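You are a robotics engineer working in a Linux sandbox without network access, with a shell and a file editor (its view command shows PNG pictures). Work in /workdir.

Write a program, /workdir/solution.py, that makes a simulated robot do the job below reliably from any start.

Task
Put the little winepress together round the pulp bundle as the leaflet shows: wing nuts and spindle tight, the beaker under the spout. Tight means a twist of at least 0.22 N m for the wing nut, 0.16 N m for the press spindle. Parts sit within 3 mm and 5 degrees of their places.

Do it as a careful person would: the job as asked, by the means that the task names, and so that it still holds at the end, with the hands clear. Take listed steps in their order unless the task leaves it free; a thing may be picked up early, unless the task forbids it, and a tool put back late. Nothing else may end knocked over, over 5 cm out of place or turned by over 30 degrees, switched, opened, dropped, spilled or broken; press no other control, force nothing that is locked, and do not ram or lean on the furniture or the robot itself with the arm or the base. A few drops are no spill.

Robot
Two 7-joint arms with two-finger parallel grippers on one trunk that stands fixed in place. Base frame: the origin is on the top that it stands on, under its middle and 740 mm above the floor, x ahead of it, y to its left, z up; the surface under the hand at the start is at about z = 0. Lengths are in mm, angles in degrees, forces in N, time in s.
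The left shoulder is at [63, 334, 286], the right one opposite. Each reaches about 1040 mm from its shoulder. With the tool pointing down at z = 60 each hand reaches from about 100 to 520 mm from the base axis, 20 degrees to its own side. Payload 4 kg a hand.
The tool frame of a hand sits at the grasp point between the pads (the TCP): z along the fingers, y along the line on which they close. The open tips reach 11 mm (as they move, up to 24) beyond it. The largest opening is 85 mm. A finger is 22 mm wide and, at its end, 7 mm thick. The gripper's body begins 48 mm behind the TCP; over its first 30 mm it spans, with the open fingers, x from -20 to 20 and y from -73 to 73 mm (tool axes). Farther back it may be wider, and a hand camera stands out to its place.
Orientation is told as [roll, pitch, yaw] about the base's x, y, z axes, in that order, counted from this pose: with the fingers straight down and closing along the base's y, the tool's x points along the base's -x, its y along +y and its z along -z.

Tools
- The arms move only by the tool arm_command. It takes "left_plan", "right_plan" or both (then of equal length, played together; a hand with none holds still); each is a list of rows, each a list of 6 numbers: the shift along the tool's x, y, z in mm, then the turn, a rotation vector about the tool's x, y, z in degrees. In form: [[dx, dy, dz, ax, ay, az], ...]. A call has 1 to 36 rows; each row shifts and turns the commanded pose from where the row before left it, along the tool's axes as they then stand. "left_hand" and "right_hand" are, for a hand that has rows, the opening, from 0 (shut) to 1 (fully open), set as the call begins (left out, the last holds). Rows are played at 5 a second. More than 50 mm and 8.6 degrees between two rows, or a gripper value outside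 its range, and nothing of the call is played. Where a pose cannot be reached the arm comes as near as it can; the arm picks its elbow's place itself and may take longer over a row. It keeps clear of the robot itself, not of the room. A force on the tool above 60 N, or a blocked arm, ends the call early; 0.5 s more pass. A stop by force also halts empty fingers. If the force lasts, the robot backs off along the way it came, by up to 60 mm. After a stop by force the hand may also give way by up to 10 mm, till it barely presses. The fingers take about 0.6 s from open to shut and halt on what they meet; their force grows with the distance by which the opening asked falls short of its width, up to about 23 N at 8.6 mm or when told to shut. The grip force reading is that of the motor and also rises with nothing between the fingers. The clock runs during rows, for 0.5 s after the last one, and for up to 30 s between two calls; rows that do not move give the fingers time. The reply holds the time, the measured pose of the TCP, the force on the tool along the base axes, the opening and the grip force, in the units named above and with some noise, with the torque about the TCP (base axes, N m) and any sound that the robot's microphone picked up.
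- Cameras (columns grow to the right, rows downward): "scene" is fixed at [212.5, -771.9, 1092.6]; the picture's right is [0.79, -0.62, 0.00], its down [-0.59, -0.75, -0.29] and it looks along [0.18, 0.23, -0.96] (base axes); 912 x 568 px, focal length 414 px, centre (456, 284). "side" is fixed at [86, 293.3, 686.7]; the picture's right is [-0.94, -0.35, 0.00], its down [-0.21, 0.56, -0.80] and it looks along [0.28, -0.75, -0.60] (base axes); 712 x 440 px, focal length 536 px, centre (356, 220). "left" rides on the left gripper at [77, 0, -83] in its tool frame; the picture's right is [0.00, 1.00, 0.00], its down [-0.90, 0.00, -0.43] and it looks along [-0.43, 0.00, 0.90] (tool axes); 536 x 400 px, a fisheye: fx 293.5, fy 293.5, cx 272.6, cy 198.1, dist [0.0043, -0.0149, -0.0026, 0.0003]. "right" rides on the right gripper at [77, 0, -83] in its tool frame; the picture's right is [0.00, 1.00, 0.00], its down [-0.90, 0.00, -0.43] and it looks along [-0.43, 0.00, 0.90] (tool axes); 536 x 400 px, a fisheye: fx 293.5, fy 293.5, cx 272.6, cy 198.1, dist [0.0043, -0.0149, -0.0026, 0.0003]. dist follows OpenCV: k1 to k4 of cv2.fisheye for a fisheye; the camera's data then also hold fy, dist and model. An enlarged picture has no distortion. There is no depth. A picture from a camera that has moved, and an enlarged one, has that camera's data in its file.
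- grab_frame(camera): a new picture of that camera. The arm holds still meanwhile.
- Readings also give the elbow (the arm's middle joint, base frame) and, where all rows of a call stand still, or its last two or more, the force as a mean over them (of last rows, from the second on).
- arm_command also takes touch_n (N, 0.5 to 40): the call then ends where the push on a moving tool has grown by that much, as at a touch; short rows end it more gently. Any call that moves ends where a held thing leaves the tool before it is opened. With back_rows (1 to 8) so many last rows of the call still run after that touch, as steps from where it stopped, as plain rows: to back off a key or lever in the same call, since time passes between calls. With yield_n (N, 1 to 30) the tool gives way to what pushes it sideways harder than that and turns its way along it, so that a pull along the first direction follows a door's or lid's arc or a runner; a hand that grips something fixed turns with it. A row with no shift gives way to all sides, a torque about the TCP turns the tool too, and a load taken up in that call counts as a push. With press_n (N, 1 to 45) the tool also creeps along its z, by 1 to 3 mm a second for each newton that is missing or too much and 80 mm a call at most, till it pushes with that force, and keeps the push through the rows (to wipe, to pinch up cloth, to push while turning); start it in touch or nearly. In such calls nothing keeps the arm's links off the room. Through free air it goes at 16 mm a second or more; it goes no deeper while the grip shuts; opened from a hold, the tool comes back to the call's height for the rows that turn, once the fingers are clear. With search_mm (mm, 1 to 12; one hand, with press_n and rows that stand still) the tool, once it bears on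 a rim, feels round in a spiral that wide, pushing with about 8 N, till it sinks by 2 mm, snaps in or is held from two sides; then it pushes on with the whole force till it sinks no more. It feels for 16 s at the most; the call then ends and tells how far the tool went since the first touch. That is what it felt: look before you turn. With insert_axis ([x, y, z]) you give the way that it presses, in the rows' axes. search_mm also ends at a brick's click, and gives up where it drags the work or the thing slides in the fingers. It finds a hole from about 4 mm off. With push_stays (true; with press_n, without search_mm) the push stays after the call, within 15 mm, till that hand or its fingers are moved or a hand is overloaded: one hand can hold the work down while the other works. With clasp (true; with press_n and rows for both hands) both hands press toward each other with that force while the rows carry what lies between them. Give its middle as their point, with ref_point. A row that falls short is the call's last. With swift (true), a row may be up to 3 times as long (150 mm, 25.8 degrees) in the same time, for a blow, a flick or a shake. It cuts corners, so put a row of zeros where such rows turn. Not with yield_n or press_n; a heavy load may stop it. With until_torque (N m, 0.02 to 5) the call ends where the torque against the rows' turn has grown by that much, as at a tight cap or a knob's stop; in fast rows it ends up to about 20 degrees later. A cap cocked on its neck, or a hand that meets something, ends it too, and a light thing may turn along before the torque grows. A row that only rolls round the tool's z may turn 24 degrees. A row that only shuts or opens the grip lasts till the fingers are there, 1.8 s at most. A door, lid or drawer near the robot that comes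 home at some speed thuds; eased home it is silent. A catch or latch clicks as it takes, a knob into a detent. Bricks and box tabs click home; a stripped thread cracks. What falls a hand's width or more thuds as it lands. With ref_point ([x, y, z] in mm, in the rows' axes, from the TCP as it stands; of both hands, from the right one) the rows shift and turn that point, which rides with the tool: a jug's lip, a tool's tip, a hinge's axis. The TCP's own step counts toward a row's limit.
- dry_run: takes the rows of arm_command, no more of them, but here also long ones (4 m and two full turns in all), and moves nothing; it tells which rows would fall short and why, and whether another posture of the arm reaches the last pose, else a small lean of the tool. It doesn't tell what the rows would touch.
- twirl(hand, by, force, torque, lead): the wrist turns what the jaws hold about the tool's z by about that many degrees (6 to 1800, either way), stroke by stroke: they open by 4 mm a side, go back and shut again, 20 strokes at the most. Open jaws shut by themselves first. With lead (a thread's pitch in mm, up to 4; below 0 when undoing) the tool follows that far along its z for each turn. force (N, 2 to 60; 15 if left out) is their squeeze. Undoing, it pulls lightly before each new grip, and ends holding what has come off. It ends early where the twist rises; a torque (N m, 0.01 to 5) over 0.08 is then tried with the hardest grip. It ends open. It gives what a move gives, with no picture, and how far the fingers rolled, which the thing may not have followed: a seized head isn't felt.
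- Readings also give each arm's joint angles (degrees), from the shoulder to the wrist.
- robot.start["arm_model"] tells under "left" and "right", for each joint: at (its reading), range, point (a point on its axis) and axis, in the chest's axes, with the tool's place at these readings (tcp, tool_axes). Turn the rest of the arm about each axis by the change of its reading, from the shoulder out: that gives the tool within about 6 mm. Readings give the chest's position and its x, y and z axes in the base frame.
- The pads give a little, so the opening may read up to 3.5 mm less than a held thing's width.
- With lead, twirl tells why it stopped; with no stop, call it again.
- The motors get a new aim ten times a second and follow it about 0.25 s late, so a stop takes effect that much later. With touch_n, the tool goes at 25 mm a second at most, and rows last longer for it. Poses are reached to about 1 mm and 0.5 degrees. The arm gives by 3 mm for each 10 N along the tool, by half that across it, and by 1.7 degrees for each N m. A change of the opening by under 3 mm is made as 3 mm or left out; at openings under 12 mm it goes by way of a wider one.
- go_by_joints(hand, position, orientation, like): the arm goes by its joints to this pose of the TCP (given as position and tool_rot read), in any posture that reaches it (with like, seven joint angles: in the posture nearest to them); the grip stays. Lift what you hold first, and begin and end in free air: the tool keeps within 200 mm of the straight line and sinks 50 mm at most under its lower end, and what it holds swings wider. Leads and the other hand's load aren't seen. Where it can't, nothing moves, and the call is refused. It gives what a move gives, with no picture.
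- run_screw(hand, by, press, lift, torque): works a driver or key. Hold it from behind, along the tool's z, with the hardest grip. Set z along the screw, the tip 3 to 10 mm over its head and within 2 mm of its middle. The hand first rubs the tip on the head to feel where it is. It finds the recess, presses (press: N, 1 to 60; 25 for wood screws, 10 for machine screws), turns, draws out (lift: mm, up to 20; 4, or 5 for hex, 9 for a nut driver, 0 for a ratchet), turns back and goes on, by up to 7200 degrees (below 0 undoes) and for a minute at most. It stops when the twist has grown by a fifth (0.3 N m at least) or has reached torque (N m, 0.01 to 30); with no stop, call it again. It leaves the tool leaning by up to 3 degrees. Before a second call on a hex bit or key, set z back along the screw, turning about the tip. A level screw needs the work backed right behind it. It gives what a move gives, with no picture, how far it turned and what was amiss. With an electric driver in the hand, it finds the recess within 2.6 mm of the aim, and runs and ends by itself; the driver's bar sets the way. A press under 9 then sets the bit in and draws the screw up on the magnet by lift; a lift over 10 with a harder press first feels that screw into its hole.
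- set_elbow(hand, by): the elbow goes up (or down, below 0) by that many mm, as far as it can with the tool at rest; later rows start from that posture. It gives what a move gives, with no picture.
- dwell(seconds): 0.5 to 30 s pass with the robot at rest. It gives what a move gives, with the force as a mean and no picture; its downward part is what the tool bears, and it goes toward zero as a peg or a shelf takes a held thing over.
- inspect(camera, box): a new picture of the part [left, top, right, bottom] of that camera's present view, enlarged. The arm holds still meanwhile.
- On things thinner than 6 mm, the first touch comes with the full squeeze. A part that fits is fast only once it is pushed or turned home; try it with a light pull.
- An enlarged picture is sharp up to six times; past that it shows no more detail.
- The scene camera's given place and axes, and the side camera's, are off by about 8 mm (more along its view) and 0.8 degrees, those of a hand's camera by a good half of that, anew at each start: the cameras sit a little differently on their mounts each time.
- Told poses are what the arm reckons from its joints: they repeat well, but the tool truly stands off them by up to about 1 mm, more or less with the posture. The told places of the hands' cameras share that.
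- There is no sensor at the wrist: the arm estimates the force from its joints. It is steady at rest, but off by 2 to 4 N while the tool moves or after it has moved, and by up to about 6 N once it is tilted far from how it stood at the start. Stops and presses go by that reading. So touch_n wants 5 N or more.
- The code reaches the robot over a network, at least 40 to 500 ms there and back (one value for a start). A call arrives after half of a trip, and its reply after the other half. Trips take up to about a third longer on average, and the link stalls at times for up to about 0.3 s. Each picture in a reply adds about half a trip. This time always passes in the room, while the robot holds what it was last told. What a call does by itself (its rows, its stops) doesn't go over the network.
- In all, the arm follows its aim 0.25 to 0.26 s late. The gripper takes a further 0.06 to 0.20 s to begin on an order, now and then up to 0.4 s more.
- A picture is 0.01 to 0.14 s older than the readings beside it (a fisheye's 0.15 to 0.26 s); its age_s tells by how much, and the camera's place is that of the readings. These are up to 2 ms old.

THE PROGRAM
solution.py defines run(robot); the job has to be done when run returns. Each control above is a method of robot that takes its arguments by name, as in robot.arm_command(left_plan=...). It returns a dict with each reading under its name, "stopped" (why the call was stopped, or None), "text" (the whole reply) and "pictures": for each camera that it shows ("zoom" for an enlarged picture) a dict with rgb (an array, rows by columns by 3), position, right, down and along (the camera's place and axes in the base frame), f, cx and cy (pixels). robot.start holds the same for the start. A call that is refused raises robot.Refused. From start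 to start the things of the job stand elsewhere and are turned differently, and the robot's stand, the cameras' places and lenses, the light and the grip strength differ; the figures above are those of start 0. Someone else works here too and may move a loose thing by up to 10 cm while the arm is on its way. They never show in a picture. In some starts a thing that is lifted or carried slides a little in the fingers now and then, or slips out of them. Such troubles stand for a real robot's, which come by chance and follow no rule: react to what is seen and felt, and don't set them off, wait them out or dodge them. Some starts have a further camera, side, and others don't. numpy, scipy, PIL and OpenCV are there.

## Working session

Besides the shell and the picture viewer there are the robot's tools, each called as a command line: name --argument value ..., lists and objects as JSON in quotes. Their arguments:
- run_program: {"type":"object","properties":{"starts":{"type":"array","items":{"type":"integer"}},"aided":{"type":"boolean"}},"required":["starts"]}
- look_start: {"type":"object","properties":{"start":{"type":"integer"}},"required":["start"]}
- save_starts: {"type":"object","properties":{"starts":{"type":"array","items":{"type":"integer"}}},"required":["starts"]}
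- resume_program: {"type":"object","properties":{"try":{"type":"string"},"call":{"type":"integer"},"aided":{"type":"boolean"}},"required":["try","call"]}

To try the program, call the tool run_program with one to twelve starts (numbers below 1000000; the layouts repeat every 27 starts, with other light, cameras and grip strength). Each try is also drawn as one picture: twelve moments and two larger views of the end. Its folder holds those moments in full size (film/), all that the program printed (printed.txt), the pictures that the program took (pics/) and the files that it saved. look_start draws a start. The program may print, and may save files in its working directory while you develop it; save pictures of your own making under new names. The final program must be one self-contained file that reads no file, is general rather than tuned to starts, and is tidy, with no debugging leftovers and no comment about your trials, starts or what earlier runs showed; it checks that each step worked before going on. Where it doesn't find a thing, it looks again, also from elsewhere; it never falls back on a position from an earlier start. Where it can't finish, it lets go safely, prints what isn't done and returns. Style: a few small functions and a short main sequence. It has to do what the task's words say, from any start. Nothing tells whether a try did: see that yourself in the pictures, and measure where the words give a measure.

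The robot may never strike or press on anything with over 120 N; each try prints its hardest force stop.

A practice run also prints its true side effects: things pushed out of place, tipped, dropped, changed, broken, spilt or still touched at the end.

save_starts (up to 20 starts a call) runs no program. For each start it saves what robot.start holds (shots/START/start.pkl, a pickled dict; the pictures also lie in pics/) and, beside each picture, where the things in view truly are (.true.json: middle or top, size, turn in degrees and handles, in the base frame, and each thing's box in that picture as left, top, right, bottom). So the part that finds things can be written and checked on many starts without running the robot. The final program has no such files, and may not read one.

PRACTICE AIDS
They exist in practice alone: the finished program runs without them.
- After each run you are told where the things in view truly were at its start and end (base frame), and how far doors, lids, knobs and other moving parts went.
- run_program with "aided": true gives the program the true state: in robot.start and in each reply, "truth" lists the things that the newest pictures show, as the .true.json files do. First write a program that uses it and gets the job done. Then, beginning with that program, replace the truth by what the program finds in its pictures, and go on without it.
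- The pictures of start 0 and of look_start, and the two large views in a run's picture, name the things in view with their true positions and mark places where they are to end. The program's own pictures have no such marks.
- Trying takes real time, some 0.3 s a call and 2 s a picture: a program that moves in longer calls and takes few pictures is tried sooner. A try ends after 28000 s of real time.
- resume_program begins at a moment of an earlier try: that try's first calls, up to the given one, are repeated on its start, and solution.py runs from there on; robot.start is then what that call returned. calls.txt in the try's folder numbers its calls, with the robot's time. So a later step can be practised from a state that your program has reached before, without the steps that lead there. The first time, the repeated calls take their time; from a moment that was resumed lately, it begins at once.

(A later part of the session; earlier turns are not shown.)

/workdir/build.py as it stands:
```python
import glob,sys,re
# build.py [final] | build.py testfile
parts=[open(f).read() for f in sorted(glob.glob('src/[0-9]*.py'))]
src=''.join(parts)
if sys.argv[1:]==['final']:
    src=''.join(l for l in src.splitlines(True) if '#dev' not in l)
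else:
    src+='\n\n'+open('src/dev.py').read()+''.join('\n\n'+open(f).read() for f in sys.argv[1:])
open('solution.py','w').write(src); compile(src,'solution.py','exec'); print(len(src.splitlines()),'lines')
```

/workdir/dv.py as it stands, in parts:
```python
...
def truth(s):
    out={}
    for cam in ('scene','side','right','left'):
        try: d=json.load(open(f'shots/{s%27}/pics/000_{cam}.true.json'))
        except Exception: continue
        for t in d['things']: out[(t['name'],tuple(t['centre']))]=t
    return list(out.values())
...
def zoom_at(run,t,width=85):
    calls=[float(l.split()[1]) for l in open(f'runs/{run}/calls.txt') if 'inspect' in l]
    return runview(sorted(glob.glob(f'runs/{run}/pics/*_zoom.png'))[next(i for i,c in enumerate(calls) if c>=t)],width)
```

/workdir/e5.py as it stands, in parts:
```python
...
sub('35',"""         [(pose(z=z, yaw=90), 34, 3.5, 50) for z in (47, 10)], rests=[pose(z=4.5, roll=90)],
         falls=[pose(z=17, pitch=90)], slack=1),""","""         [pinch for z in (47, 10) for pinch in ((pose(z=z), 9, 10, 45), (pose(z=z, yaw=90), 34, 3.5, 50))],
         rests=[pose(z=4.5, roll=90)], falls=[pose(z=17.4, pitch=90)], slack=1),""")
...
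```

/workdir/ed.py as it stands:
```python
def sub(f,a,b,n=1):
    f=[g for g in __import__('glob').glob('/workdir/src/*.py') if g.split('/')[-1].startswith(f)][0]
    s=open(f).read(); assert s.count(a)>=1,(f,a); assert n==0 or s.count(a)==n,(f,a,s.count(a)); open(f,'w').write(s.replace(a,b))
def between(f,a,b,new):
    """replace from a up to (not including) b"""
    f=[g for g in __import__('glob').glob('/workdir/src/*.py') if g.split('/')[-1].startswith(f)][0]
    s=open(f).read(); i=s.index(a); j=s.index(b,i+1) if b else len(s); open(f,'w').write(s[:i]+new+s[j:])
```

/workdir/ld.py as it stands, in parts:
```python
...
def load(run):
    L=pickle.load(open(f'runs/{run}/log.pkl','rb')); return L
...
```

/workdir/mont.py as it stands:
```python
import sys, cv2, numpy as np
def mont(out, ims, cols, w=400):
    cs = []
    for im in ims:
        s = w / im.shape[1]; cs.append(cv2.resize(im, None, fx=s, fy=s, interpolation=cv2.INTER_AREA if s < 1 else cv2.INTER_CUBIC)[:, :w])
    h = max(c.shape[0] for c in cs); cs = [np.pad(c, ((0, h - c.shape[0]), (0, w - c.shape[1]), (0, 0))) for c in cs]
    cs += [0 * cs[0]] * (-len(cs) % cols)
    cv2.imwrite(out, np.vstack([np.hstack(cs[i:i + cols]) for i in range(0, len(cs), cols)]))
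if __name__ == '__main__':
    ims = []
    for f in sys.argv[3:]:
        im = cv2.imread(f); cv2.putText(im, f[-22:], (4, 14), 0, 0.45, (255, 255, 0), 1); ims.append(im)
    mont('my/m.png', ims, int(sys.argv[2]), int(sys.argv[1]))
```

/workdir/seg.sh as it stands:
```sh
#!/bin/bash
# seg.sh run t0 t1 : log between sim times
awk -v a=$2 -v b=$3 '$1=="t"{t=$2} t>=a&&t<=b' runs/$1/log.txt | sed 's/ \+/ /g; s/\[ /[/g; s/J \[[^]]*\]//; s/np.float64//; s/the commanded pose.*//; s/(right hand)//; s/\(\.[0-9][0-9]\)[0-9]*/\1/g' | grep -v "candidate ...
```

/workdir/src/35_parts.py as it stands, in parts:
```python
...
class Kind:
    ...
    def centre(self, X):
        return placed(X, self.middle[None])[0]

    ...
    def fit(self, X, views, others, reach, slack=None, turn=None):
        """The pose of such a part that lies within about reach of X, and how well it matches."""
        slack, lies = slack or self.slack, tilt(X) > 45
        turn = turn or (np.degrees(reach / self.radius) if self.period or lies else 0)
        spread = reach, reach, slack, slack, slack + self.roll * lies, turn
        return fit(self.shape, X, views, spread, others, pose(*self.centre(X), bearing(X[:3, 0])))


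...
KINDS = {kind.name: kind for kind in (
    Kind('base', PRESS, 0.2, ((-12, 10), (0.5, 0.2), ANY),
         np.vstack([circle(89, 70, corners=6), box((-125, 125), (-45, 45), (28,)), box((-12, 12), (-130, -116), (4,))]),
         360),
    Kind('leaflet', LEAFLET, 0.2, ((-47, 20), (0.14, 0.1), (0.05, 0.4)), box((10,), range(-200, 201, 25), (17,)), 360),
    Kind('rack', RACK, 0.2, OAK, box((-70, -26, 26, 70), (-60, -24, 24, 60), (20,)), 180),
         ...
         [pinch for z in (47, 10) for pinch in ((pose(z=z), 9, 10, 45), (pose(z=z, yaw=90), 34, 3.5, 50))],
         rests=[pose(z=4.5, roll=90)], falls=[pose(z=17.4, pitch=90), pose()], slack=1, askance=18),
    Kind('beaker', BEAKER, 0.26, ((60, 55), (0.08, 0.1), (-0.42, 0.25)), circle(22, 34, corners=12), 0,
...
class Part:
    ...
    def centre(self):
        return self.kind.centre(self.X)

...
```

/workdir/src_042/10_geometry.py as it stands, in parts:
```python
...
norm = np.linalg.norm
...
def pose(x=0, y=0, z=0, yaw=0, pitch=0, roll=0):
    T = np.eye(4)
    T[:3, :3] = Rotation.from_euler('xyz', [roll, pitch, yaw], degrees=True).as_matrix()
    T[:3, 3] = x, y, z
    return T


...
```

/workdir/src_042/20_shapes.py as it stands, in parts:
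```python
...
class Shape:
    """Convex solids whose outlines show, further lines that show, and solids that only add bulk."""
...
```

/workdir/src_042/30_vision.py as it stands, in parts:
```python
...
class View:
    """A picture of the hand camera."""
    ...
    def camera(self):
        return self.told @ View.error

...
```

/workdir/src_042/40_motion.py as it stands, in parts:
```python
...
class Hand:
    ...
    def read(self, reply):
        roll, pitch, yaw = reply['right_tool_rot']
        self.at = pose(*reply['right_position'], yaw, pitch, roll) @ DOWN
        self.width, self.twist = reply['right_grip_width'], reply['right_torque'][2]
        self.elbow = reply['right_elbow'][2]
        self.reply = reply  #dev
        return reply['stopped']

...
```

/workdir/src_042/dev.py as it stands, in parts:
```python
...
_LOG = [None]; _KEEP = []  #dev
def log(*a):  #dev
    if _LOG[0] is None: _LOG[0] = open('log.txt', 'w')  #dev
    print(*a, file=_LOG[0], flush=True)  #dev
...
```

```bash
cd /workdir && cp -r src src_043; ls runs/043_start130 | grep -v "^fit\|^state"; python3 an.py 043 | grep -v "^  hoop0.*\] [0-9.-]* [0-9.]*$" | sed 's/FEEL(it sank and bears agai)/FEEL+/g' | cut -c1-420
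```

```text
calls.txt
film
film.png
log.txt
pics
printed.txt
solution.py
043_start130 
  bundle0@128: L0.3 L0.31 H0.29 H0.24 put-0.1 L0.27 off [1.5 0.6 0. ] -0.3 1.1
  stave0@394: L0.49 L0.5 H0.46 H0.5 put16.8 FEEL() put14.0 H0.5 put16.6 FEEL() <the stave does not go into its place@212> H0.39 put-2.8 L0.49 L0.5 H0.49 H0.52 put16.6 FEEL() put14.2 H0.47 put15.4 FEEL() put13.1 <the stave does not go into its place@310> H0.38 put-2.8 L0.43 L0.42 H0.46 H0.44 put16.3 FEEL() put13.9 H0.41 put-3.5 L0.49 off [-1.7 -0.3 0. ] -1.8 0.4
  follower0@901: L0.05 SEARCH found[125 -916 0 0 0 0] L0.6 L0.61 H0.55 H0.55 put-0.3 L0.53 off [1.1 -0.2 0. ] 0.2 0.0
  beam0@945: L0.7 L0.69 H0.66 H0.62 put29.2 FEEL+ put-1.1 L0.62 off [0.1 0.2 0. ] -0.4 0.4
  nut0@1029: stop L0.52 L0.53 H0.52 H0.53 put-0.9 L0.55 L0.52 L0.52 H0.54 H0.51 put4.0 FEEL+ put-1.5 L0.49 off [-0.5 0.7 0. ] 0.2 0.3
  nut1@1116: stop L0.49 L0.51 H0.48 H0.42 put-0.5 L0.47 L0.51 L0.52 H0.56 H0.49 put4.3 FEEL+ put-1.2 L0.48 off [-0.1 0.6 0. ] -1.6 1.2
  spindle0@1482: L0.35 L0.35 H0.37 H0.32 P0.4[3.1, -2.3, 0.2] put0.5 L0.41 off [-0.1 0.5 0.3] 1.5 0.4
  tightspindle0@1644: L0.43 str12 pr0.76 L0.48 P0.47[-3.3, 1.9, -0.1] off [0. -0.9 0. ] 1.3 1.5
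043_start131 
  bundle0@117: L0.27 L0.28 H0.28 H0.22 put-0.1 L0.25 off [-1.3 -0.8 -0. ] -0.1 0.4
  stave5@375: L0.51 L0.52 H0.5 H0.53 [1.2 -0.0 4.5 0.1 -0.9 0.0] put-0.2 L0.49 off [-1. -0.4 0. ] 0.9 1.5
  stave6@414: L0.55 L0.55 H0.51 H0.46 [-0.3 -0.0 3.7 -0.1 0.5 0.1] put0.9 L0.45 off [0. 1.2 0. ] 0.5 1.7
  stave7@486: L0.49 L0.48 H0.57 H0.53 put14.2 FEEL() put-0.9 H0.54 put-1.0 L0.48 off [0. -0. 0.] 0.6 0.1
  beam0@706: L0.67 L0.67 H0.64 H0.59 put28.9 FEEL+ put-1.4 L0.6 off [0.2 -0.5 -0. ] -0.9 0.4
  nut0@824: stop L0.49 L0.5 H0.46 H0.45 put-2.6 L0.5 L0.47 L0.48 H0.44 H0.45 put-2.0 L0.51 L0.47 L0.48 H0.48 H0.44 put4.0 FEEL+ put-0.7 L0.46 off [-0.1 0.4 0. ] -0.6 0.6
  nut1@907: stop L0.47 L0.46 H0.44 H0.47 put-1.4 L0.52 L0.48 L0.49 H0.45 H0.39 [-0.2 -0.1 0.0 0.2 -0.2 4.9] put4.0 FEEL+ put-0.5 L0.44 off [1.4 0.5 0. ] -1.5 0.2
  spindle0@1330: stop L0.3 L0.32 H0.41 H0.45 put3.9 L0.31 L0.4 L0.44 H0.41 [1.1 -1.1 -0.5 -0.8 -4.2 0.7] H0.4 put2.1 L0.41 off [0.5 -0.8 0. ] 1.2 0.5
043_start132 
  bundle0@107: L0.27 L0.28 H0.28 H0.26 put-0.2 L0.26 off [0.9 -0.2 0. ] 0.6 1.4
  stave8@466: L0.45 L0.48 H0.53 H0.5 put16.1 FEEL() put-1.6 H0.45 put0.5 L0.4 off [-0.5 -0.4 0. ] 1.3 0.5
  beam0@582: L0.68 L0.66 H0.71 H0.64 put29.5 FEEL+ FEEL+ put-0.7 L0.61 off [-0.2 1.9 -0. ] -1.0 0.4
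  nut0@688: stop L0.46 L0.5 H0.43 H0.48 put-0.9 L0.5 L0.45 L0.45 H0.43 H0.45 put-2.8 L0.55 L0.56 L0.56 H0.5 H0.48 put2.8 FEEL+ put-2.1 L0.51 off [-0.3 0.5 0. ] 0.7 0.3
  spindle0@1075: L0.29 L0.28 H0.35 H0.39 P0.35[0.3, 1.8, 0.0] put0.4 L0.42 off [-0.7 1.2 0.5] 1.3 1.1
043_start137 
  bundle0@105: L0.34 L0.34 H0.32 H0.26 put-0.9 L0.25 off [0. -0.5 0. ] -0.2 1.0
  beam0@530: L0.66 L0.68 H0.69 H0.62 put28.4 FEEL+ put-1.8 L0.62 off [0.4 1. 0. ] -0.7 0.3
  nut0@597: stop L0.48 L0.51 H0.51 H0.48 put-2.5 L0.51 L0.52 L0.52 H0.55 H0.48 put1.2 FEEL+ L0.47 off [0.6 0.2 0. ] -0.9 0.7
  nut1@661: stop L0.44 L0.5 H0.48 H0.49 put-2.7 L0.54 L0.52 L0.53 H0.53 H0.48 P0.43[0.1, -2.3, 0.3] put0.3 L0.47 off [-0.1 0. 0. ] -0.8 0.7
043_start138 
  bundle0@107: L0.3 L0.3 H0.31 H0.27 put-1.3 L0.27 off [1.6 0.2 0. ] -0.7 1.1
  stave2@210: L0.48 L0.47 H0.43 H0.49 put15.9 FEEL+ put-0.3 L0.44 off [0.2 0.3 -0. ] 0.2 0.4
  stave5@465: L0.5 L0.5 H0.5 {heard: thud } <stopped in row 19 (right hand): the held thing left the tool@302> SEARCH found[314 -181 13 -92 90 -87] stop L0.63 L0.63 H0.58 H0.48 put-2.6 L0.62 L0.64 L0.64 H0.63 H0.41 put0.1 L0.52 L0.57 L0.57 H0.59 H0.49 put-0.4 L0.48 off [0.2 0.1 0. ] 0.0 0.4
  beam0@670: L0.66 L0.67 H0.61 H0.55 put28.3 FEEL+ put-2.0 L0.59 off [-1. -0.5 0. ] -0.3 0.3
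  nut1@807: stop L0.44 L0.43 H0.42 H0.46 put-4.6 L0.5 L0.53 L0.51 H0.44 H0.45 put2.7 FEEL+ put-1.8 L0.46 off [0.6 -0.1 0. ] -1.4 0.8
  spindle0@1204: stop L0.37 L0.37 <the fingers missed the spindle@1134> stop L0.27 L0.28 L0.28 H0.27 [-8.9 -0.3 -0.7 -0.4 -2.3 -1.9] H0.29 put1.9 L0.31 L0.32 L0.29 H0.28 H0.36 put0.7 L0.43 off [-1.6 -1. -0.5] -1.3 5.3
  tightspindle0@1347: L0.4 str12 pr0.63 L0.44 P0.42[-2.2, -2.4, 0.5] off [-0.7 -1. 0. ] 1.1 1.3
043_start140 
  bundle0@98: L0.26 L0.27 H0.25 H0.21 put-0.0 L0.26 off [-0.9 0.6 0. ] 0.3 0.8
  stave1@166: L0.47 L0.47 H0.57 H0.56 [1.7 0.1 5.8 0.4 -0.9 -0.1] put-0.5 L0.5 off [0.1 0.3 0. ] 1.2 0.7
  stave6@337: L0.5 L0.51 H0.58 H0.53 P0.34[0.8, -2.5, 0.3] put0.6 L0.41 off [-0.3 -0.3 0. ] 1.8 0.5
  beam0@500: L0.71 L0.7 H0.68 H0.64 put28.6 FEEL+ put-1.0 L0.63 off [0.3 0.2 0. ] -1.2 0.5
  nut1@656: stop L0.49 L0.47 H0.5 H0.48 put-1.3 L0.52 L0.57 L0.55 H0.51 H0.51 [0.2 -0.0 -0.5 -0.0 0.1 7.9] H0.49 P0.37[0.1, -0.6, -0.2] put1.7 FEEL+ L0.49 off [-0.5 0.5 0. ] -0.0 0.3
043_start142 
  bundle0@158: L0.22 L0.23 <the fingers missed the bundle@88> L0.05 SEARCH found[19 -823 0 -1 2 0] L0.23 L0.23 H0.28 H0.24 put-0.2 L0.22 off [-0.4 0.7 0. ] -0.1 0.5
  stave7@433: L0.49 L0.5 H0.48 H0.51 put-1.0 L0.42 P0.23[0.3, -0.1, -0.2] off [0.1 0.2 0. ] 0.8 0.8
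  nut0@644: stop L0.43 L0.43 H0.41 H0.46 put-0.1 L0.5 L0.47 L0.48 H0.48 H0.45 P0.32[0.2, -0.8, -0.3] put2.2 FEEL() H0.42 P0.3[-1.5, -4.4, -1.4] put2.7 FEEL+ L0.45 P0.42[0.3, -0.2, -0.3] off [-0.5 0.1 0. ] -0.4 0.4
043_start144 
  bundle0@127: L0.25 L0.27 H0.25 H0.23 put-0.9 L0.27 off [-0.8 -0.2 -0. ] 0.5 0.8
  nut0@739: stop L0.05 SEARCH found[323 -658 8 90 -17 60] stop L0.46 L0.48 H0.41 H0.44 put-3.1 L0.52 L0.48 L0.53 H0.45 H0.44 put-0.1 L0.47 off [1.1 0.5 0. ] -1.9 0.9
  spindle0@1189: L0.32 L0.22 L0.28 L0.28 H0.32 H0.32 P0.31[2.7, 1.1, -0.1] put0.0 L0.35 off [0.2 1.7 0.3] 0.8 0.5
  tightspindle0@1356: L0.4 str12 pr0.87 L0.44 P0.42[-3.9, -3.0, 0.3] off [1.7 -1.4 0. ] 0.6 1.4
043_start147 
  bundle0@97: L0.27 L0.29 H0.26 H0.24 put-0.3 L0.28 off [-0.2 -0.7 0. ] 0.2 0.6
  beam0@500: L0.68 L0.64 H0.65 H0.59 put29.2 FEEL+ put-0.7 L0.58 off [0.8 0.5 0. ] -0.6 0.2
  nut0@562: stop L0.46 L0.48 H0.51 H0.51 put-3.3 L0.52 L0.51 L0.52 H0.48 H0.46 put2.9 FEEL+ put-2.1 L0.46 off [-0.2 -0.3 -0. ] -0.9 0.7
  spindle0@960: stop L0.39 L0.4 H0.4 H0.4 put3.5 L0.33 L0.36 L0.42 H0.38 [0.5 -0.9 -2.0 -1.7 -6.0 0.3] H0.4 put2.1 L0.41 off [1.5 -0.1 0. ] 1.2 1.7
  beaker0@1154: L0.44 L0.44 H0.41 H0.44 put-0.2 L0.49 off [0.8 -2.5 0. ] 0.4 0.4 NUDGE L0.42 off [1.4 -1. -0. ] -0.3 0.9 L0.42 off [0.8 -0.6 -0. ] -0.3 1.1 L0.5 off [-0.7 -0.1 0. ] 0.3 0.5
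043_start148 
  bundle0@112: L0.29 L0.31 H0.29 H0.23 put0.8 L0.29 off [0.5 -0.5 0. ] 0.5 0.7
  stave3@289: L0.43 L0.44 H0.54 H0.57 put16.5 FEEL() put-0.0 H0.57 put0.1 L0.52 off [0.5 0.2 0. ] -0.3 0.1
  stave5@389: L0.44 L0.49 H0.49 H0.57 put15.1 FEEL() put-0.2 H0.58 put0.2 L0.46 off [0.4 0.3 0. ] 0.2 0.2
  follower0@604: L0.59 L0.59 H0.52 H0.52 put-0.6 L0.52 off [1.7 0.5 0. ] -0.4 0.4 NUDGE L0.37 off [2.1 1.9 0. ] -0.4 0.3 L0.38 off [0.5 1. 0. ] -0.4 0.3 L0.39 off [0.4 0.1 0. ] -0.4 0.3 L0.53 off [-0.6 -0.7 0. ] -0.5 0.4
  beam0@643: L0.67 L0.67 H0.66 H0.59 put28.8 FEEL+ put-0.9 L0.62 off [0.6 0.2 0. ] -0.7 0.1
  nut0@748: stop L0.49 L0.5 H0.5 H0.47 put-2.2 L0.52 L0.49 L0.49 H0.43 H0.47 put-3.1 L0.53 L0.52 L0.53 H0.53 H0.49 put4.1 FEEL+ put0.5 L0.49 off [-0.1 0.2 0. ] -0.4 0.1
  spindle0@1198: stop L0.36 L0.35 H0.39 H0.41 put-1.3 L0.35 L0.35 L0.37 H0.34 H0.39 P0.39[-0.9, 2.3, -0.2] put0.3 L0.4 off [0. -0.2 0.6] 1.3 1.8
043_start151 
  bundle0@114: L0.3 L0.32 H0.25 H0.26 put1.4 L0.24 off [-2.4 1.1 0. ] 1.1 1.2 NUDGE L0.22 off [-1.9 1. 0. ] 0.1 1.1 L0.23 off [0.2 0.5 -0. ] -0.5 1.2 L0.27 off [-0.2 0.5 0. ] 1.7 1.0
  stave6@441: L0.54 L0.49 H0.58 {heard: thud } <stopped in row 14 (right hand): the held thing left the tool@328> SEARCH found[408 -127 16 131 88 -82] stop L0.62 L0.61 H0.66 H0.31 put0.8 L0.56 L0.53 L0.5 H0.53 H0.49 put-0.7 L0.45 off [-0.4 -0.4 0. ] 1.3 0.5
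  beam0@609: L0.65 L0.62 H0.68 H0.61 put29.7 FEEL+ put-0.5 L0.55 off [-0.7 -1.2 0. ] 1.3 0.6
  nut0@673: stop L0.46 L0.45 H0.46 H0.43 put-1.2 L0.48 L0.49 L0.48 H0.46 H0.44 put1.5 FEEL+ L0.47 off [-0.3 -0. 0. ] 1.2 0.1
  nut1@777: stop L0.52 L0.53 H0.49 H0.47 put-3.0 L0.5 L0.49 L0.48 H0.44 H0.43 put-3.5 L0.51 L0.52 L0.52 H0.47 H0.35 [0.2 -0.1 -0.4 -0.1 0.6 6.9] put3.8 FEEL+ put-1.0 L0.43 off [-1.8 -0.5 0. ] 1.0 0.5
  beaker0@1290: L0.41 L0.41 H0.3 H0.35 put1.3 L0.39 off [1. -1.4 0. ] 1.1 0.2 NUDGE L0.38 off [2. -2.7 0.6] 1.2 3.2 L0.38 off [-1.4 -0.2 0.6] 1.3 3.3 L0.38 off [0.8 -0.2 0.6] 1.3 3.2 L0.41 off [-0.6 0.4 0. ] 1.5 0.4
043_start155 
  bundle0@118: L0.34 L0.34 H0.34 H0.3 put-0.4 L0.32 off [-0. -0.6 0. ] 1.1 0.6
  stave7@438: L0.52 L0.5 H0.56 H0.54 P0.39[-2.7, 1.2, -0.0] put0.8 L0.54 off [-0.1 0.6 0. ] 1.9 0.3
  beam0@592: L0.73 L0.73 H0.68 H0.65 put29.5 FEEL+ put-0.5 L0.66 off [-0.3 1. 0. ] -0.6 0.4
  nut0@712: stop L0.54 L0.54 H0.54 H0.51 put-1.3 L0.55 L0.52 L0.51 H0.5 H0.49 put-2.9 L0.58 L0.52 L0.55 H0.55 H0.4 [0.1 -0.2 -0.1 -0.3 0.3 -3.9] P0.59[1.7, -3.5, -0.1] put4.1 FEEL+ put-0.4 L0.49 off [0.8 1.6 0. ] -0.3 1.1
  nut1@833: stop L0.51 L0.52 H0.45 H0.47 put-1.8 L0.43 L0.5 L0.53 L0.53 H0.49 H0.51 put-3.3 L0.56 L0.52 L0.53 H0.54 H0.5 P0.43[-0.8, 3.3, -0.0] put5.1 FEEL+ put0.4 L0.48 off [-0.4 1.4 0. ] 1.0 0.4
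  tightnut0@988: L0.52 str12 pr0.5 L0.46 P0.45[-0.4, -3.6, 0.3] off [0.8 0.9 0. ] -1.2 0.8
  tightnut1@1148: L0.53 str12 pr0.53 L0.49 P0.48[-0.8, 3.9, 0.1] off [-0.7 1.4 0. ] 0.8 0.4
  spindle0@1190: L0.37 L0.38 H0.39 [2.1 0.4 -5.5 -0.4 -4.5 0.3] H0.44 put1.0 L0.46 off [0.1 1.1 0. ] 2.3 0.9
  tightspindle0@1350: L0.47 str12 pr0.43 L0.55 P0.5[1.0, -2.5, 0.2] off [-0.8 0.5 0. ] 0.9 1.1
  beaker0@1404: L0.52 L0.52 H0.46 H0.49 put0.9 L0.57 off [1.7 1.1 0. ] 1.8 0.3 NUDGE L0.46 off [2.3 1.9 0.2] 1.8 0.8 L0.47 off [-0. -0.4 0.2] 1.8 0.9 L0.59 off [-0.7 -0.5 0. ] 2.3 0.6
```

```bash
cd /workdir && ./seg.sh 043_start130 115 215 200 | cut -c1-230 | head -70; grep -n "FEEL" runs/043_start130/log.txt | head -5 | cut -c1-400
```

```text
 t 116.2 21 [335.7 -521.3 191. -1.2 -0.4 147.8] err [-0.6 0.1 0.1 -0. -0.1 -0.2] F [-0.8, 0.6, -3.7] Tz -0.06 w 20.4  
hold bundle 0.24 moved [0.1 0.2 -0.3 0.2 0. 0.2] fit010
press 0.48 moved [-0.5 -0.9 0.3 0. 0. -0. ] fit011
 t 118.7 2 [335.7 -521.4 191.2 -1.2 -0.4 147.8] err [-0.1 0.6 -0.1 0.1 -0.1 -0.2] F [-0.9, 0.7, -3.6] Tz -0.06 w 20.4  
 t 122.2 7 {'touch_n': 8} [335.8 -520.2 141. -1.2 -0.5 147.8] err [-0.7 -0.6 -4.8 0.1 -0.2 -0.2] F [0.9, -0.8, -2.2] Tz 0.12 w 20.4  stopped in row 7 : the force on the tool changed by as much as was 
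put short by [0.1 -0.6 0.1 0.2 -0.1 -0. ] -0.1
 t 123.7 1 {'right_hand': 0.39} [335.9 -520.3 141.2 -1.2 -0.4 147.8] err [-0.5 -0.5 -0.1 0.1 -0.1 -0.2] F [0.7, -0.7, 0.7] Tz 0.13 w 33.6  
 t 125.9 6 [336. -521. 196.6 -1.2 -0.4 147.9] err [0. 0. -0.5 0.1 -0.1 -0.3] F [-1.0, -0.3, -1.2] Tz 0.05 w 33.6  
 t 127.5 1 {'right_hand': 1.0} [336. -520.9 196.1 -1.2 -0.5 147.8] err [-0. -0.1 -0. 0.1 -0.2 -0.2] F [-0.8, -0.4, -1.3] Tz 0.06 w 85.2  
locate bundle 0.27 [337. -520. 77.8 -0.1 -1.1 -77. ] moved [0.5 1.9 -0.8 -0.2 -1.1 0. ] fit012
press 0.52 moved [0.2 0.6 -0.5 0. -0. -0. ] fit013
offset bundle [1.5 0.6 0. ] -0.3 1.1
STATE bundle0 t 127.5
grip stave direct 1.51 [155.3 -281.2 110.9 0. -35. 176.4] 34
 t 133.5 16 {'right_hand': 1.0} [155.2 -281.4 166.1 0. -35. 176.2] err [-0.1 0.2 -0.1 0.1 -0. 0.1] F [0.6, 0.7, -0.5] Tz 0.2 w 85.2  
rack 0.31 moved [-0.5 3.8 -0.4 -0. -0. -0.1] fit014
locate stave 0.49 [138.7 -280.9 3.6 1.5 -0.2 86.2] moved [-0.1 3.5 -1.1 1.3 -0.4 -0.1] fit015
 t 136.2 3 [149.5 -281.4 164.4 0. -35. 176.2] err [-0.3 -0.3 0. 0.1 -0. 0.1] F [-0.7, -0.5, -0.3] Tz 0.12 w 85.2  
rack 0.37 moved [-0. -0.2 0. -0. -0. -0.1] fit016
locate stave 0.5 [138.5 -280.9 3.7 1.8 -0.2 86.1] moved [-0.1 0.3 0. 0.3 0. 0. ] fit017
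 t 138.7 3 [150.4 -281.8 164.3 0. -35. 176.2] err [0.1 -0.5 -0.1 0. -0. 0. ] F [-0.1, -0.8, -0.9] Tz 0.11 w 85.2  
 t 140.4 1 {'right_hand': 0.55} [150.3 -282.3 164.2 0. -35. 176.2] err [0.1 0. 0. 0. -0. 0. ] F [-0.8, -1.1, -0.1] Tz 0.05 w 47.1  
 t 143.8 8 {'touch_n': 10} [149.9 -282.2 109.3 0. -35. 176.2] err [-0.2 -0.1 0.1 0. -0. 0. ] F [0.0, -2.5, -0.7] Tz 0.0 w 47.1  
 t 145.4 1 {'right_hand': 0.0} [150. -282.1 109.5 0. -35. 176.2] err [-0.3 -0.2 -0.1 0. -0. 0. ] F [-0.1, -2.5, -0.8] Tz -0.01 w 33.9  
 t 148.6 11 [149.4 -282.3 216.3 0. -34.9 176.2] err [-1.1 0.1 -0.2 0. 0.1 0. ] F [-1.4, -1.4, -1.5] Tz 0.05 w 33.9  
hold stave 0.46 moved [-0.4 0.2 2.1 -0.2 1.5 0.1] fit018
 t 153.8 12 [289.3 -502. 269.8 0.2 -35. 157.9] err [-0.1 0.6 0.1 -0.1 -0.3 0.2] F [-1.2, 1.0, -2.2] Tz 0.15 w 33.9  
hold stave 0.5 moved [-0.3 -0. 0.4 -0.1 0.1 -0.1] fit019
press 0.43 moved [-0.3 -0.9 1. 0. 0. 0.1] fit020
 t 156.2 2 [290.4 -500.8 271.1 0. -34.5 158. ] err [-0. -0.1 -0.1 -0.1 -0.1 0.2] F [-1.4, -0.2, -2.2] Tz 0.06 w 33.9  
 t 161.1 13 {'touch_n': 8} [290.1 -500.7 182.8 0. -34.5 158. ] err [-12.6 -0.1 -17.8 -0.1 -0.1 0.2] F [-1.1, 0.1, 0.3] Tz 0.08 w 33.9  stopped in row 11 : the force on the tool changed by as much as w
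put short by [-9.2 -1.1 -14.1 0. 0.3 0. ] 16.8
 t 178.8 1 {'press_n': 8, 'insert_axis': [0.56, 0.00, 0.82], 'search_mm': 6} [294.9 -497.9 180. -0.6 -34.7 158.3] err [4.1 -4.5 0.6 0.4 -0.3 -0. ] F [-3.4, 2.5, 6.8] Tz 0.14 w 33.9  the right tool wen
FEEL chest axes: [[1.0, 0.0, 0.00], [0.0, 1.0, -0.00], [-0.00, 0.00, 1.0]] | None
put short by [-4.8 -5.5 -13.8 0.5 0.1 -0.2] 14.0
 t 182.0 11 [290.5 -501.3 268.3 0. -34.3 158.1] err [1.7 0.3 2.1 -0.1 0.1 0.1] F [-1.7, 0.6, -1.1] Tz 0.15 w 33.9  
 t 184.1 3 [289.1 -501.2 270.7 0.1 -34.9 158. ] err [-0.1 -0.3 0.4 -0.1 -0.1 0. ] F [-0.8, -0.9, -1.4] Tz 0.05 w 33.9  
hold stave 0.5 moved [-1.9 -0. -2.1 -0.9 -0.5 -0.2] fit021
press 0.42 moved [0. 0.1 0. 0. 0. 0.1] fit022
 t 186.4 2 [289.7 -502.4 268.5 -0.7 -33.9 157.9] err [-0.1 0.2 0.1 -0.1 0.3 0. ] F [-0.8, -1.1, -1.6] Tz 0.05 w 33.9  
 t 191.5 13 {'touch_n': 8} [289.4 -502.4 179.9 -0.7 -34. 157.9] err [-12.3 0. -17.4 -0.1 0.2 0. ] F [-1.4, 0.4, -1.2] Tz 0.18 w 33.9  stopped in row 11 : the force on the tool changed by as much as wa
put short by [-9.3 0.3 -13.8 -0.1 0.3 0. ] 16.6
 t 209.1 1 {'press_n': 8, 'insert_axis': [0.56, 0.01, 0.82], 'search_mm': 6} [287. -507.7 178.1 -0.7 -33.8 158.1] err [0.5 6.2 1.8 -0.2 0.4 -0.1] F [1.8, 1.5, 6.2] Tz 0.2 w 33.9  the right tool went s
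FEEL chest axes: [[1.0, 0.0, 0.00], [0.0, 1.0, -0.00], [-0.00, 0.00, 1.0]] | None
 t 212.3 11 [289. -503.1 265.9 -0.7 -34.4 157.7] err [1.1 1.1 2.5 -0. -0.2 0.2] F [-0.4, -0.8, -2.3] Tz 0.0 w 33.9  
TROUBLE the stave does not go into its place

169:FEEL chest axes: [[1.0, 0.0, 0.0001], [0.0, 1.0, -0.0001], [-0.0001, 0.0001, 1.0]] | None
182:FEEL chest axes: [[1.0, 0.0, 0.0001], [0.0, 1.0, -0.0001], [-0.0001, 0.0001, 1.0]] | None
224:FEEL chest axes: [[1.0, 0.0, 0.0001], [0.0, 1.0, -0.0001], [-0.0001, 0.0001, 1.0]] | None
237:FEEL chest axes: [[1.0, 0.0, 0.0001], [0.0, 1.0, -0.0001], [-0.0001, 0.0001, 1.0]] | None
280:FEEL chest axes: [[1.0, 0.0, 0.0001], [0.0, 1.0, -0.0001], [-0.0001, 0.0001, 1.0]] | None
```

```bash
cd /workdir && python3 mont.py 600 2 runs/043_start130/fit0{12,19,20,21}.jpg; sed -n '/^def press_shape/,/^def beam_shape/p' src/20_shapes.py; grep -n "SLOTS\|STUDS\|UNDER_SPOUT =" src/20_shapes.py; grep -E "the right tool went" runs/043_start130/log.txt | sed 's/.*the right tool/tool/' | cut -c1-200 | head -5
```

```text
def press_shape():
    posts = [rod(*sizes, x) for x in (-125, 125) for sizes in ((8, 50, 172), (4, 172, 202))]
    leg = np.vstack([box((116.8, 133.2), (14,), (27, 50)), box((117.5, 132.5), (70.5,), (0, 10)),
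                     box((117.5, 132.5), (56.5,), (0,))])
    stand = [leg * side for side in box((1, -1), (1, -1), (1,))] + [box((-137.2, 137.2), (-15, 15), (32, 50.5))]
    bulk = [rod(91.8, 50, 70), rod(72, 70, 76), box((-34, 34), (-147, -70), (0, 4)),
            box((-30, 30), (-88, -70), (4, 50)), box((-11, 11), (-108, -88), (53, 66))]
    lines = [circle(r, 70, start=-80, end=260) for r in (87.7, 91.8)]
    lines += [circle(r, 4, 0, -116, 150, 390) for r in (24.5, 27.8)]
    lines += [[(-34, -105, 4), (-34, -147, 4), (34, -147, 4), (34, -105, 4)]]
    for slot, (y, z, half) in product(SLOTS, ((-4.7, 18.3, 16), (4.6, 18.3, 16), (11.1, 20.6, 23))):
        lines.append(placed(slot, box((-half, half), (y,), (z,))))
    return Shape(posts + stand, lines, bulk, 6)


def stave_shape():
    def octagon(x, y, corner, z):
        half = np.array([(x - corner, -y, z), (x, corner - y, z), (x, y - corner, z), (x - corner, y, z)])
        return half, half * (-1, 1, 1)

    top = octagon(15.4, 3.1, 1.9, 94)
    solid = np.vstack(octagon(15.4, 3.1, 1.9, 0) + octagon(17.4, 4.5, 2.2, 2.1) + octagon(17.4, 4.5, 2.2, 91.9) + top)
    return Shape([solid], top * 4, spacing=2.5, least=4)  # only the ends show a swing in its plane


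def beam_shape():
125:    for slot, (y, z, half) in product(SLOTS, ((-4.7, 18.3, 16), (4.6, 18.3, 16), (11.1, 20.6, 23))):
171:SLOTS = [pose(yaw=40 * k - 160) @ pose(0, 59.5, 58) for k in range(9)]
172:STUDS = [pose(x, 0, 197.5) for x in (-125, 125)]
173:UNDER_SPOUT = pose(0, -116, 4)
tool went since the first touch: [4.5, 2.9, -2.8]
tool went since the first touch: [-2.6, -5.2, -1.7]
tool went since the first touch: [-3.7, -4.5, -2.5]
tool went since the first touch: [0.5, -5.6, -2.1]
tool went since the first touch: [0.4, 5.7, -2.5]
```

View /workdir/my/m.png

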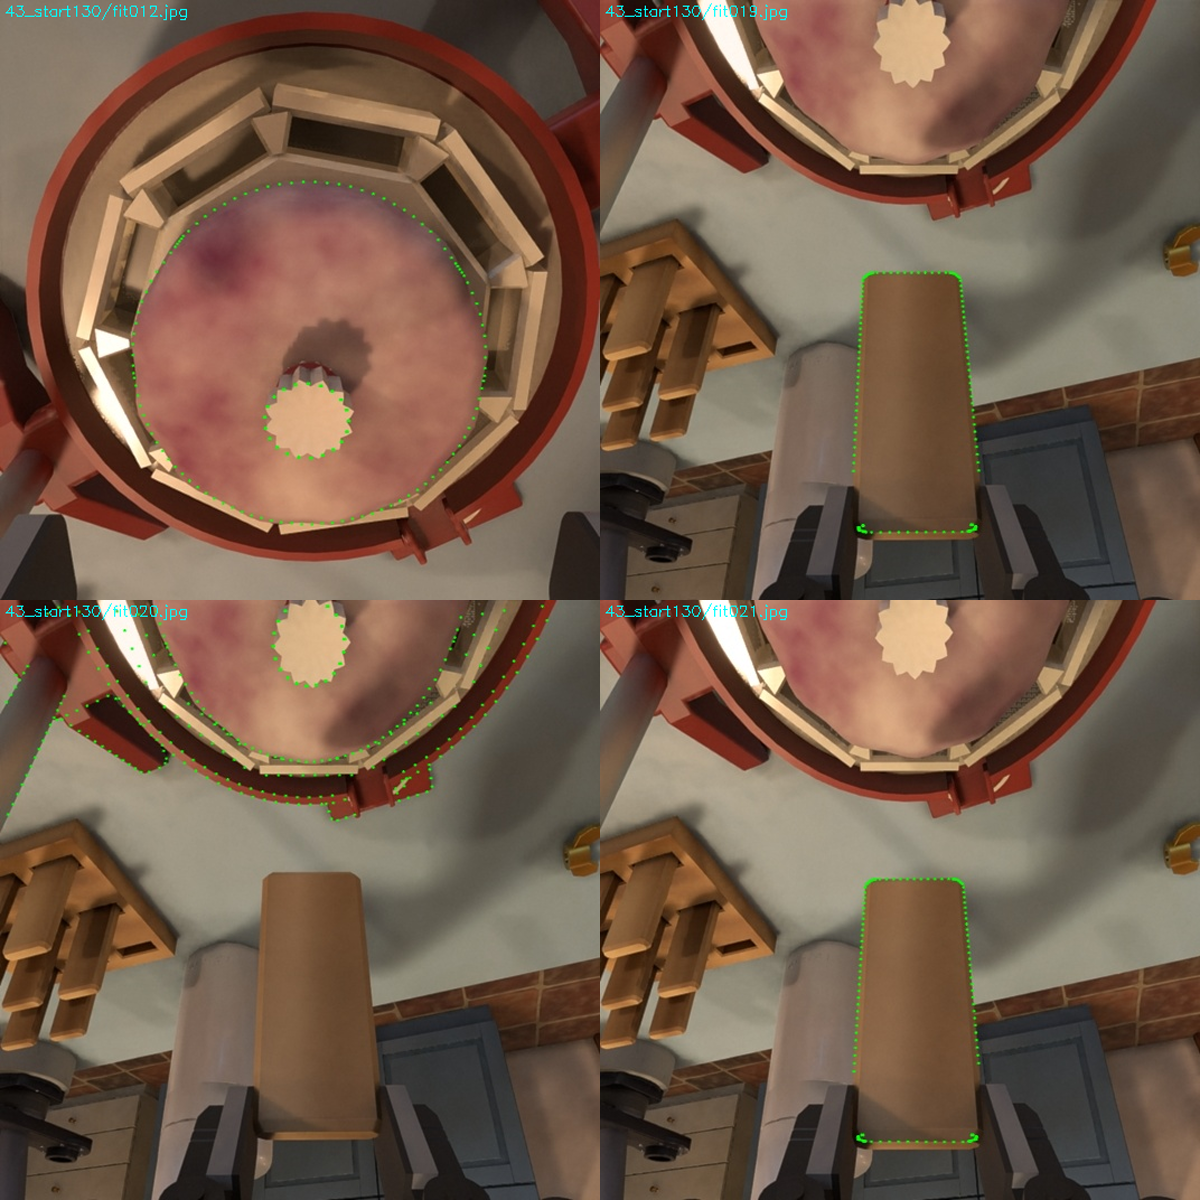

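```bash
cd /workdir && cat > t42.py <<'E'
import glob,re,collections
import numpy as np
S=collections.defaultdict(list)
for d in sorted(glob.glob('runs/03[5-9]_start*')+glob.glob('runs/04*_start*')):
    g=None
    for l in open(d+'/log.txt'):
        if l.startswith('grip '):
            v=[float(x) for x in re.findall(r'-?\d+\.?\d*',l)]
            g=(v[-1],round(v[5]/10)*10 if abs(v[5])>0 else 0, d[5:8]+'_'+d.split('start')[1]) if l.startswith('grip stave direct') and len(v)>6 else None
        if l.startswith('put short') and g:
            S[g[:2]].append((float(l.split()[-1]),g[2])); g=None
for k in sorted(S):
    v=np.array([x for x,_ in S[k]]); ok=v<7
    print(k,len(v),'missed',(~ok).sum(),'depth %.1f +- %.1f'%(v[ok].mean(),v[ok].std()) if ok.any() else '', [r for x,r in S[k] if x>=7][:8])
E
python3 t42.py
```

```text
(9.0, -40) 22 missed 4 depth -0.2 +- 0.6 ['035_98', '035_98', '035_98', '042_129']
(9.0, -30) 49 missed 5 depth -0.1 +- 0.7 ['035_98', '035_98', '035_98', '035_98', '035_98']
(9.0, -20) 188 missed 10 depth 0.1 +- 0.9 ['035_98', '035_98', '035_98', '035_98', '035_98', '035_98', '036_105', '041_117']
(9.0, -10) 86 missed 5 depth 0.2 +- 0.9 ['036_105', '041_114', '042_120', '042_125', '043_131']
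(9.0, 0) 160 missed 3 depth 0.2 +- 0.7 ['042_113', '043_132', '043_138']
(9.0, 20) 8 missed 4 depth 0.7 +- 0.7 ['035_98', '035_98', '035_98', '036_107']
(34.0, -50) 1 missed 1  ['043_130']
(34.0, -40) 3 missed 3  ['036_103', '043_130', '043_130']
(34.0, -30) 2 missed 0 depth -3.7 +- 0.1 []
(34.0, 50) 1 missed 0 depth -0.6 +- 0.0 []
```

```bash
cd /workdir && sed -n '/^class Shape/,/^class Group/p' src/20_shapes.py; sed -n 150,160p src/30_vision.py; ./seg.sh 043_start130 330 395 200 | grep -v "^ t" | cut -c1-150
```

```text
class Shape:
    """Convex solids whose outlines show, further lines that show, and solids that only add bulk."""

    def __init__(self, outlined, lines=(), bulk=(), spacing=3, least=1):
        self.solids = [*outlined, *bulk]
        self.creases = np.vstack([np.zeros((0, 14))] + [creases(solid, spacing, least) for solid in outlined])
        self.marks = np.vstack([np.zeros((0, 6))] + [dots(line, spacing, least) for line in lines])
        skin = np.vstack(self.solids + [creases(solid, 12)[:, :3] for solid in self.solids])
        self.skin = skin[np.unique(np.round(skin / 5), axis=0, return_index=True)[1]]
        faces = [np.unique(ConvexHull(solid).equations.round(3), axis=0) for solid in self.solids]
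        self.faces = np.array([np.resize(f, (max(map(len, faces)), 4)) for f in faces])

    def outline(self, eye):
        """The points at which an eye may see an edge, and the edges' directions."""
        facing = self.creases[:, 6:].reshape(-1, 2, 4) @ [*eye, 1] > 0
        edges = np.vstack([self.marks, self.creases[facing[:, 0] != facing[:, 1], :6]])
        return edges[:, :3], edges[:, 3:]

    def hides(self, points, eye, grown):
        """Which points are behind this shape as seen from eye, if it is grown by so much."""
        normals, offsets = self.faces[..., :3], self.faces[..., 3] - grown
        a, b = np.tensordot(points, normals, (1, 2)) + offsets, normals @ eye + offsets
        t = a / (a - b + 1e-9)
        enter, leave = np.where(a > 0, t, 0).max(2), np.where(b > 0, t, 1).min(2)
        return ((enter < leave) & ~((a > 0) & (b > 0)).any(2) & (b > 0).any(1)).any(1)


class Group:
        tries = np.vstack([best, np.resize(best, noise.shape) + noise])
        scores = agreement(views, edges, place(tries), np.clip(scatter / 5, 0.8, 5))
        best = tries[np.argsort(-scores * (1 - 0.008 * ((tries / spread) ** 2).sum(1)))[:30]]
    X = place(refine(shape, views, others, place, best[0], spread))
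    return X, match(shape, X, views, others)


def narrowest(fits, good):
    """Of ever wider fits the first that is good; a wider one counts only if it matches clearly better."""
    best = next(fits)
    while best[1] < good and (wider := next(fits, None)):

rack 0.35 moved [-0.2 0.3 0.2 -0. -0. 0. ] fit036
locate stave 0.42 [137. -279.4 4.3 2.5 -0.2 87.3] moved [0. 0.4 -0. 0.2 -0. -0.1] fit037
hold stave 0.46 moved [2.3 0.3 1.5 -0.1 0.4 0.1] fit038
hold stave 0.44 moved [-0.9 0.2 0.2 0.1 0.8 -0.1] fit039
press 0.5 moved [0.4 -0.3 0.1 -0. -0. -0.4] fit040
put short by [-12.1 0.2 -10.9 -0.1 0.4 -0.1] 16.3
FEEL chest axes: [[1.0, 0.0, 0.00], [0.0, 1.0, -0.00], [-0.00, 0.00, 1.0]] | None
put short by [-8.6 -5. -11.3 -0.2 -0.2 0.8] 13.9
hold stave 0.41 moved [-2.6 -0.3 -2.2 -1.7 -0.3 1. ] fit041
press 0.5 moved [0.1 0. 0.1 -0. -0. -0. ] fit042
put short by [1.7 0.3 3.4 0. -0.5 0.1] -3.5
locate stave 0.49 [274. -539.4 56.9 0.4 -0.1 108.2] moved [0.4 4.3 -2.1 0.5 -0.1 0.3] fit043
press 0.29 moved [-0.1 -0.2 -0.3 -0. 0. -0.1] fit044
offset stave [-1.7 -0.3 0. ] -1.8 0.4
STATE stave0 t 393.9
grip stave direct 1.24 [146.3 -224.9 98.8 0. -30. -94.3] 9
```

```bash
cd /workdir && cat > t43.py <<'E'
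exec(open('dv.py').read())
import re,collections
_LOG[0]=open('/dev/null','w')
K=KINDS['stave']
print([t for t in truth(22) if t['name']=='oak stave'][0])
def stave_shape2(h):
    def octagon(x, y, corner, z):
        half = np.array([(x - corner, -y, z), (x, corner - y, z), (x, y - corner, z), (x - corner, y, z)])
        return half, half * (-1, 1, 1)
    top = octagon(15.4, 3.1, 1.9, 94)
    solid = np.vstack(octagon(15.4, 3.1, 1.9, 0) + octagon(h, 4.5, 2.2, 2.1) + octagon(h, 4.5, 2.2, 91.9) + top)
    return Shape([solid], top * 4, spacing=2.5, least=4)
shapes={h:stave_shape2(h) for h in (17.4,17.0,16.7)}
R=collections.defaultdict(list)
for d in sorted(glob.glob('runs/043_start*')+glob.glob('runs/036_start103')):
    run=d[5:]; st=pickle.load(open(f'{d}/state_survey.pkl','rb')); View.error,View.mount=st[1],st[2]
    C=np.array([t['centre'] for t in truth(int(run.split('start')[1])) if t['name']=='oak stave'])
    t=0; n=9; rack=[(KINDS[p[0]].shape,p[1]) for p in st[0] if p[0]=='rack']; left=[p[1] for p in st[0] if p[0]=='stave']
    for l in open(d+'/log.txt'):
        w=l.split()
        if w[0]=='t': t=float(w[1])
        if l.startswith('grip stave direct'): n=0; g=[float(x) for x in re.findall(r'-?\d+\.?\d*',l)]
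        if l.startswith('locate stave'):
            n+=1
            v=[float(x) for x in re.findall(r'-?\d+\.?\d*',l)]
            if n!=2 or v[3]>10: continue
            X=pose(*v[1:4],v[6],v[5],v[4]); view=zoom_at(run,t)
            left=[Y for Y in left if norm((Y-X)[:2,3])>20]
            c=C[norm(C-K.centre(X),axis=1).argmin()]
            if norm(c-K.centre(X))>8: continue
            ray=c-view.camera[:3,3]; ray/=norm(ray); out=[]
            for h,s in shapes.items():
                K.shape=s; Y,q=K.fit(pose(*c[:2],5,v[6]),[view],rack+[(s,Y) for Y in left],2,2)
                out+= [q,(K.centre(Y)-c)@ray,Y[2,3]-5]
            R[g[-1],g[5]<-15].append(out)
            if g[-1]==34: print(run,g[5],np.round(out,2).tolist())
np.set_printoptions(precision=2)
for k,v in R.items(): print(k,len(v),np.mean(v,0),np.std(v,0))
E
time python3 t43.py
```

```text
{'name': 'oak stave', 'centre': [149.0, -178.0, 52.0], 'size': [34.0, 9.0, 94.0], 'yaw': -94.0, 'tilt': 0, 'foot_top_z': [5.0, 99.0], 'box': [142, -92, 201, -53]}
036_start103 -35.0 [0.46, 4.2, -1.83, 0.53, 0.93, -0.08, 0.57, -1.29, 0.82]
043_start130 -35.0 [0.47, 2.76, -1.17, 0.53, -0.02, 0.11, 0.57, -2.15, 0.94]
043_start130 -35.0 [0.47, 2.68, -1.03, 0.54, -0.07, 0.22, 0.57, -2.22, 1.04]
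043_start130 -50.0 [0.4, 3.18, -0.77, 0.47, 0.08, 0.31, 0.5, -2.29, 0.96]
(34.0, True) 4 [ 0.45  3.21 -1.2   0.52  0.23  0.14  0.55 -1.99  0.94] [0.03 0.6  0.39 0.03 0.41 0.15 0.03 0.41 0.08]
(9.0, True) 43 [ 0.51  0.1   0.2   0.53 -0.05  0.28  0.54 -0.09  0.32] [0.06 0.82 0.76 0.06 0.94 0.81 0.06 1.06 0.87]
(9.0, False) 74 [ 0.49 -0.41  0.51  0.49 -0.78  0.73  0.51 -1.02  0.89] [0.04 0.82 0.8  0.04 0.79 0.77 0.04 0.88 0.8 ]
real	0m24.265s
user	0m24.435s
sys	0m0.592s
```

```bash
cd /workdir && cat > e20.py <<'E'
exec(open('ed.py').read())
sub('20','octagon(17.4, 4.5','octagon(17.1, 4.5',2)
sub('35','pose(z=17.4, pitch=90)','pose(z=17, pitch=90)')
E
python3 e20.py && python3 build.py
```

```text
1680 lines
```

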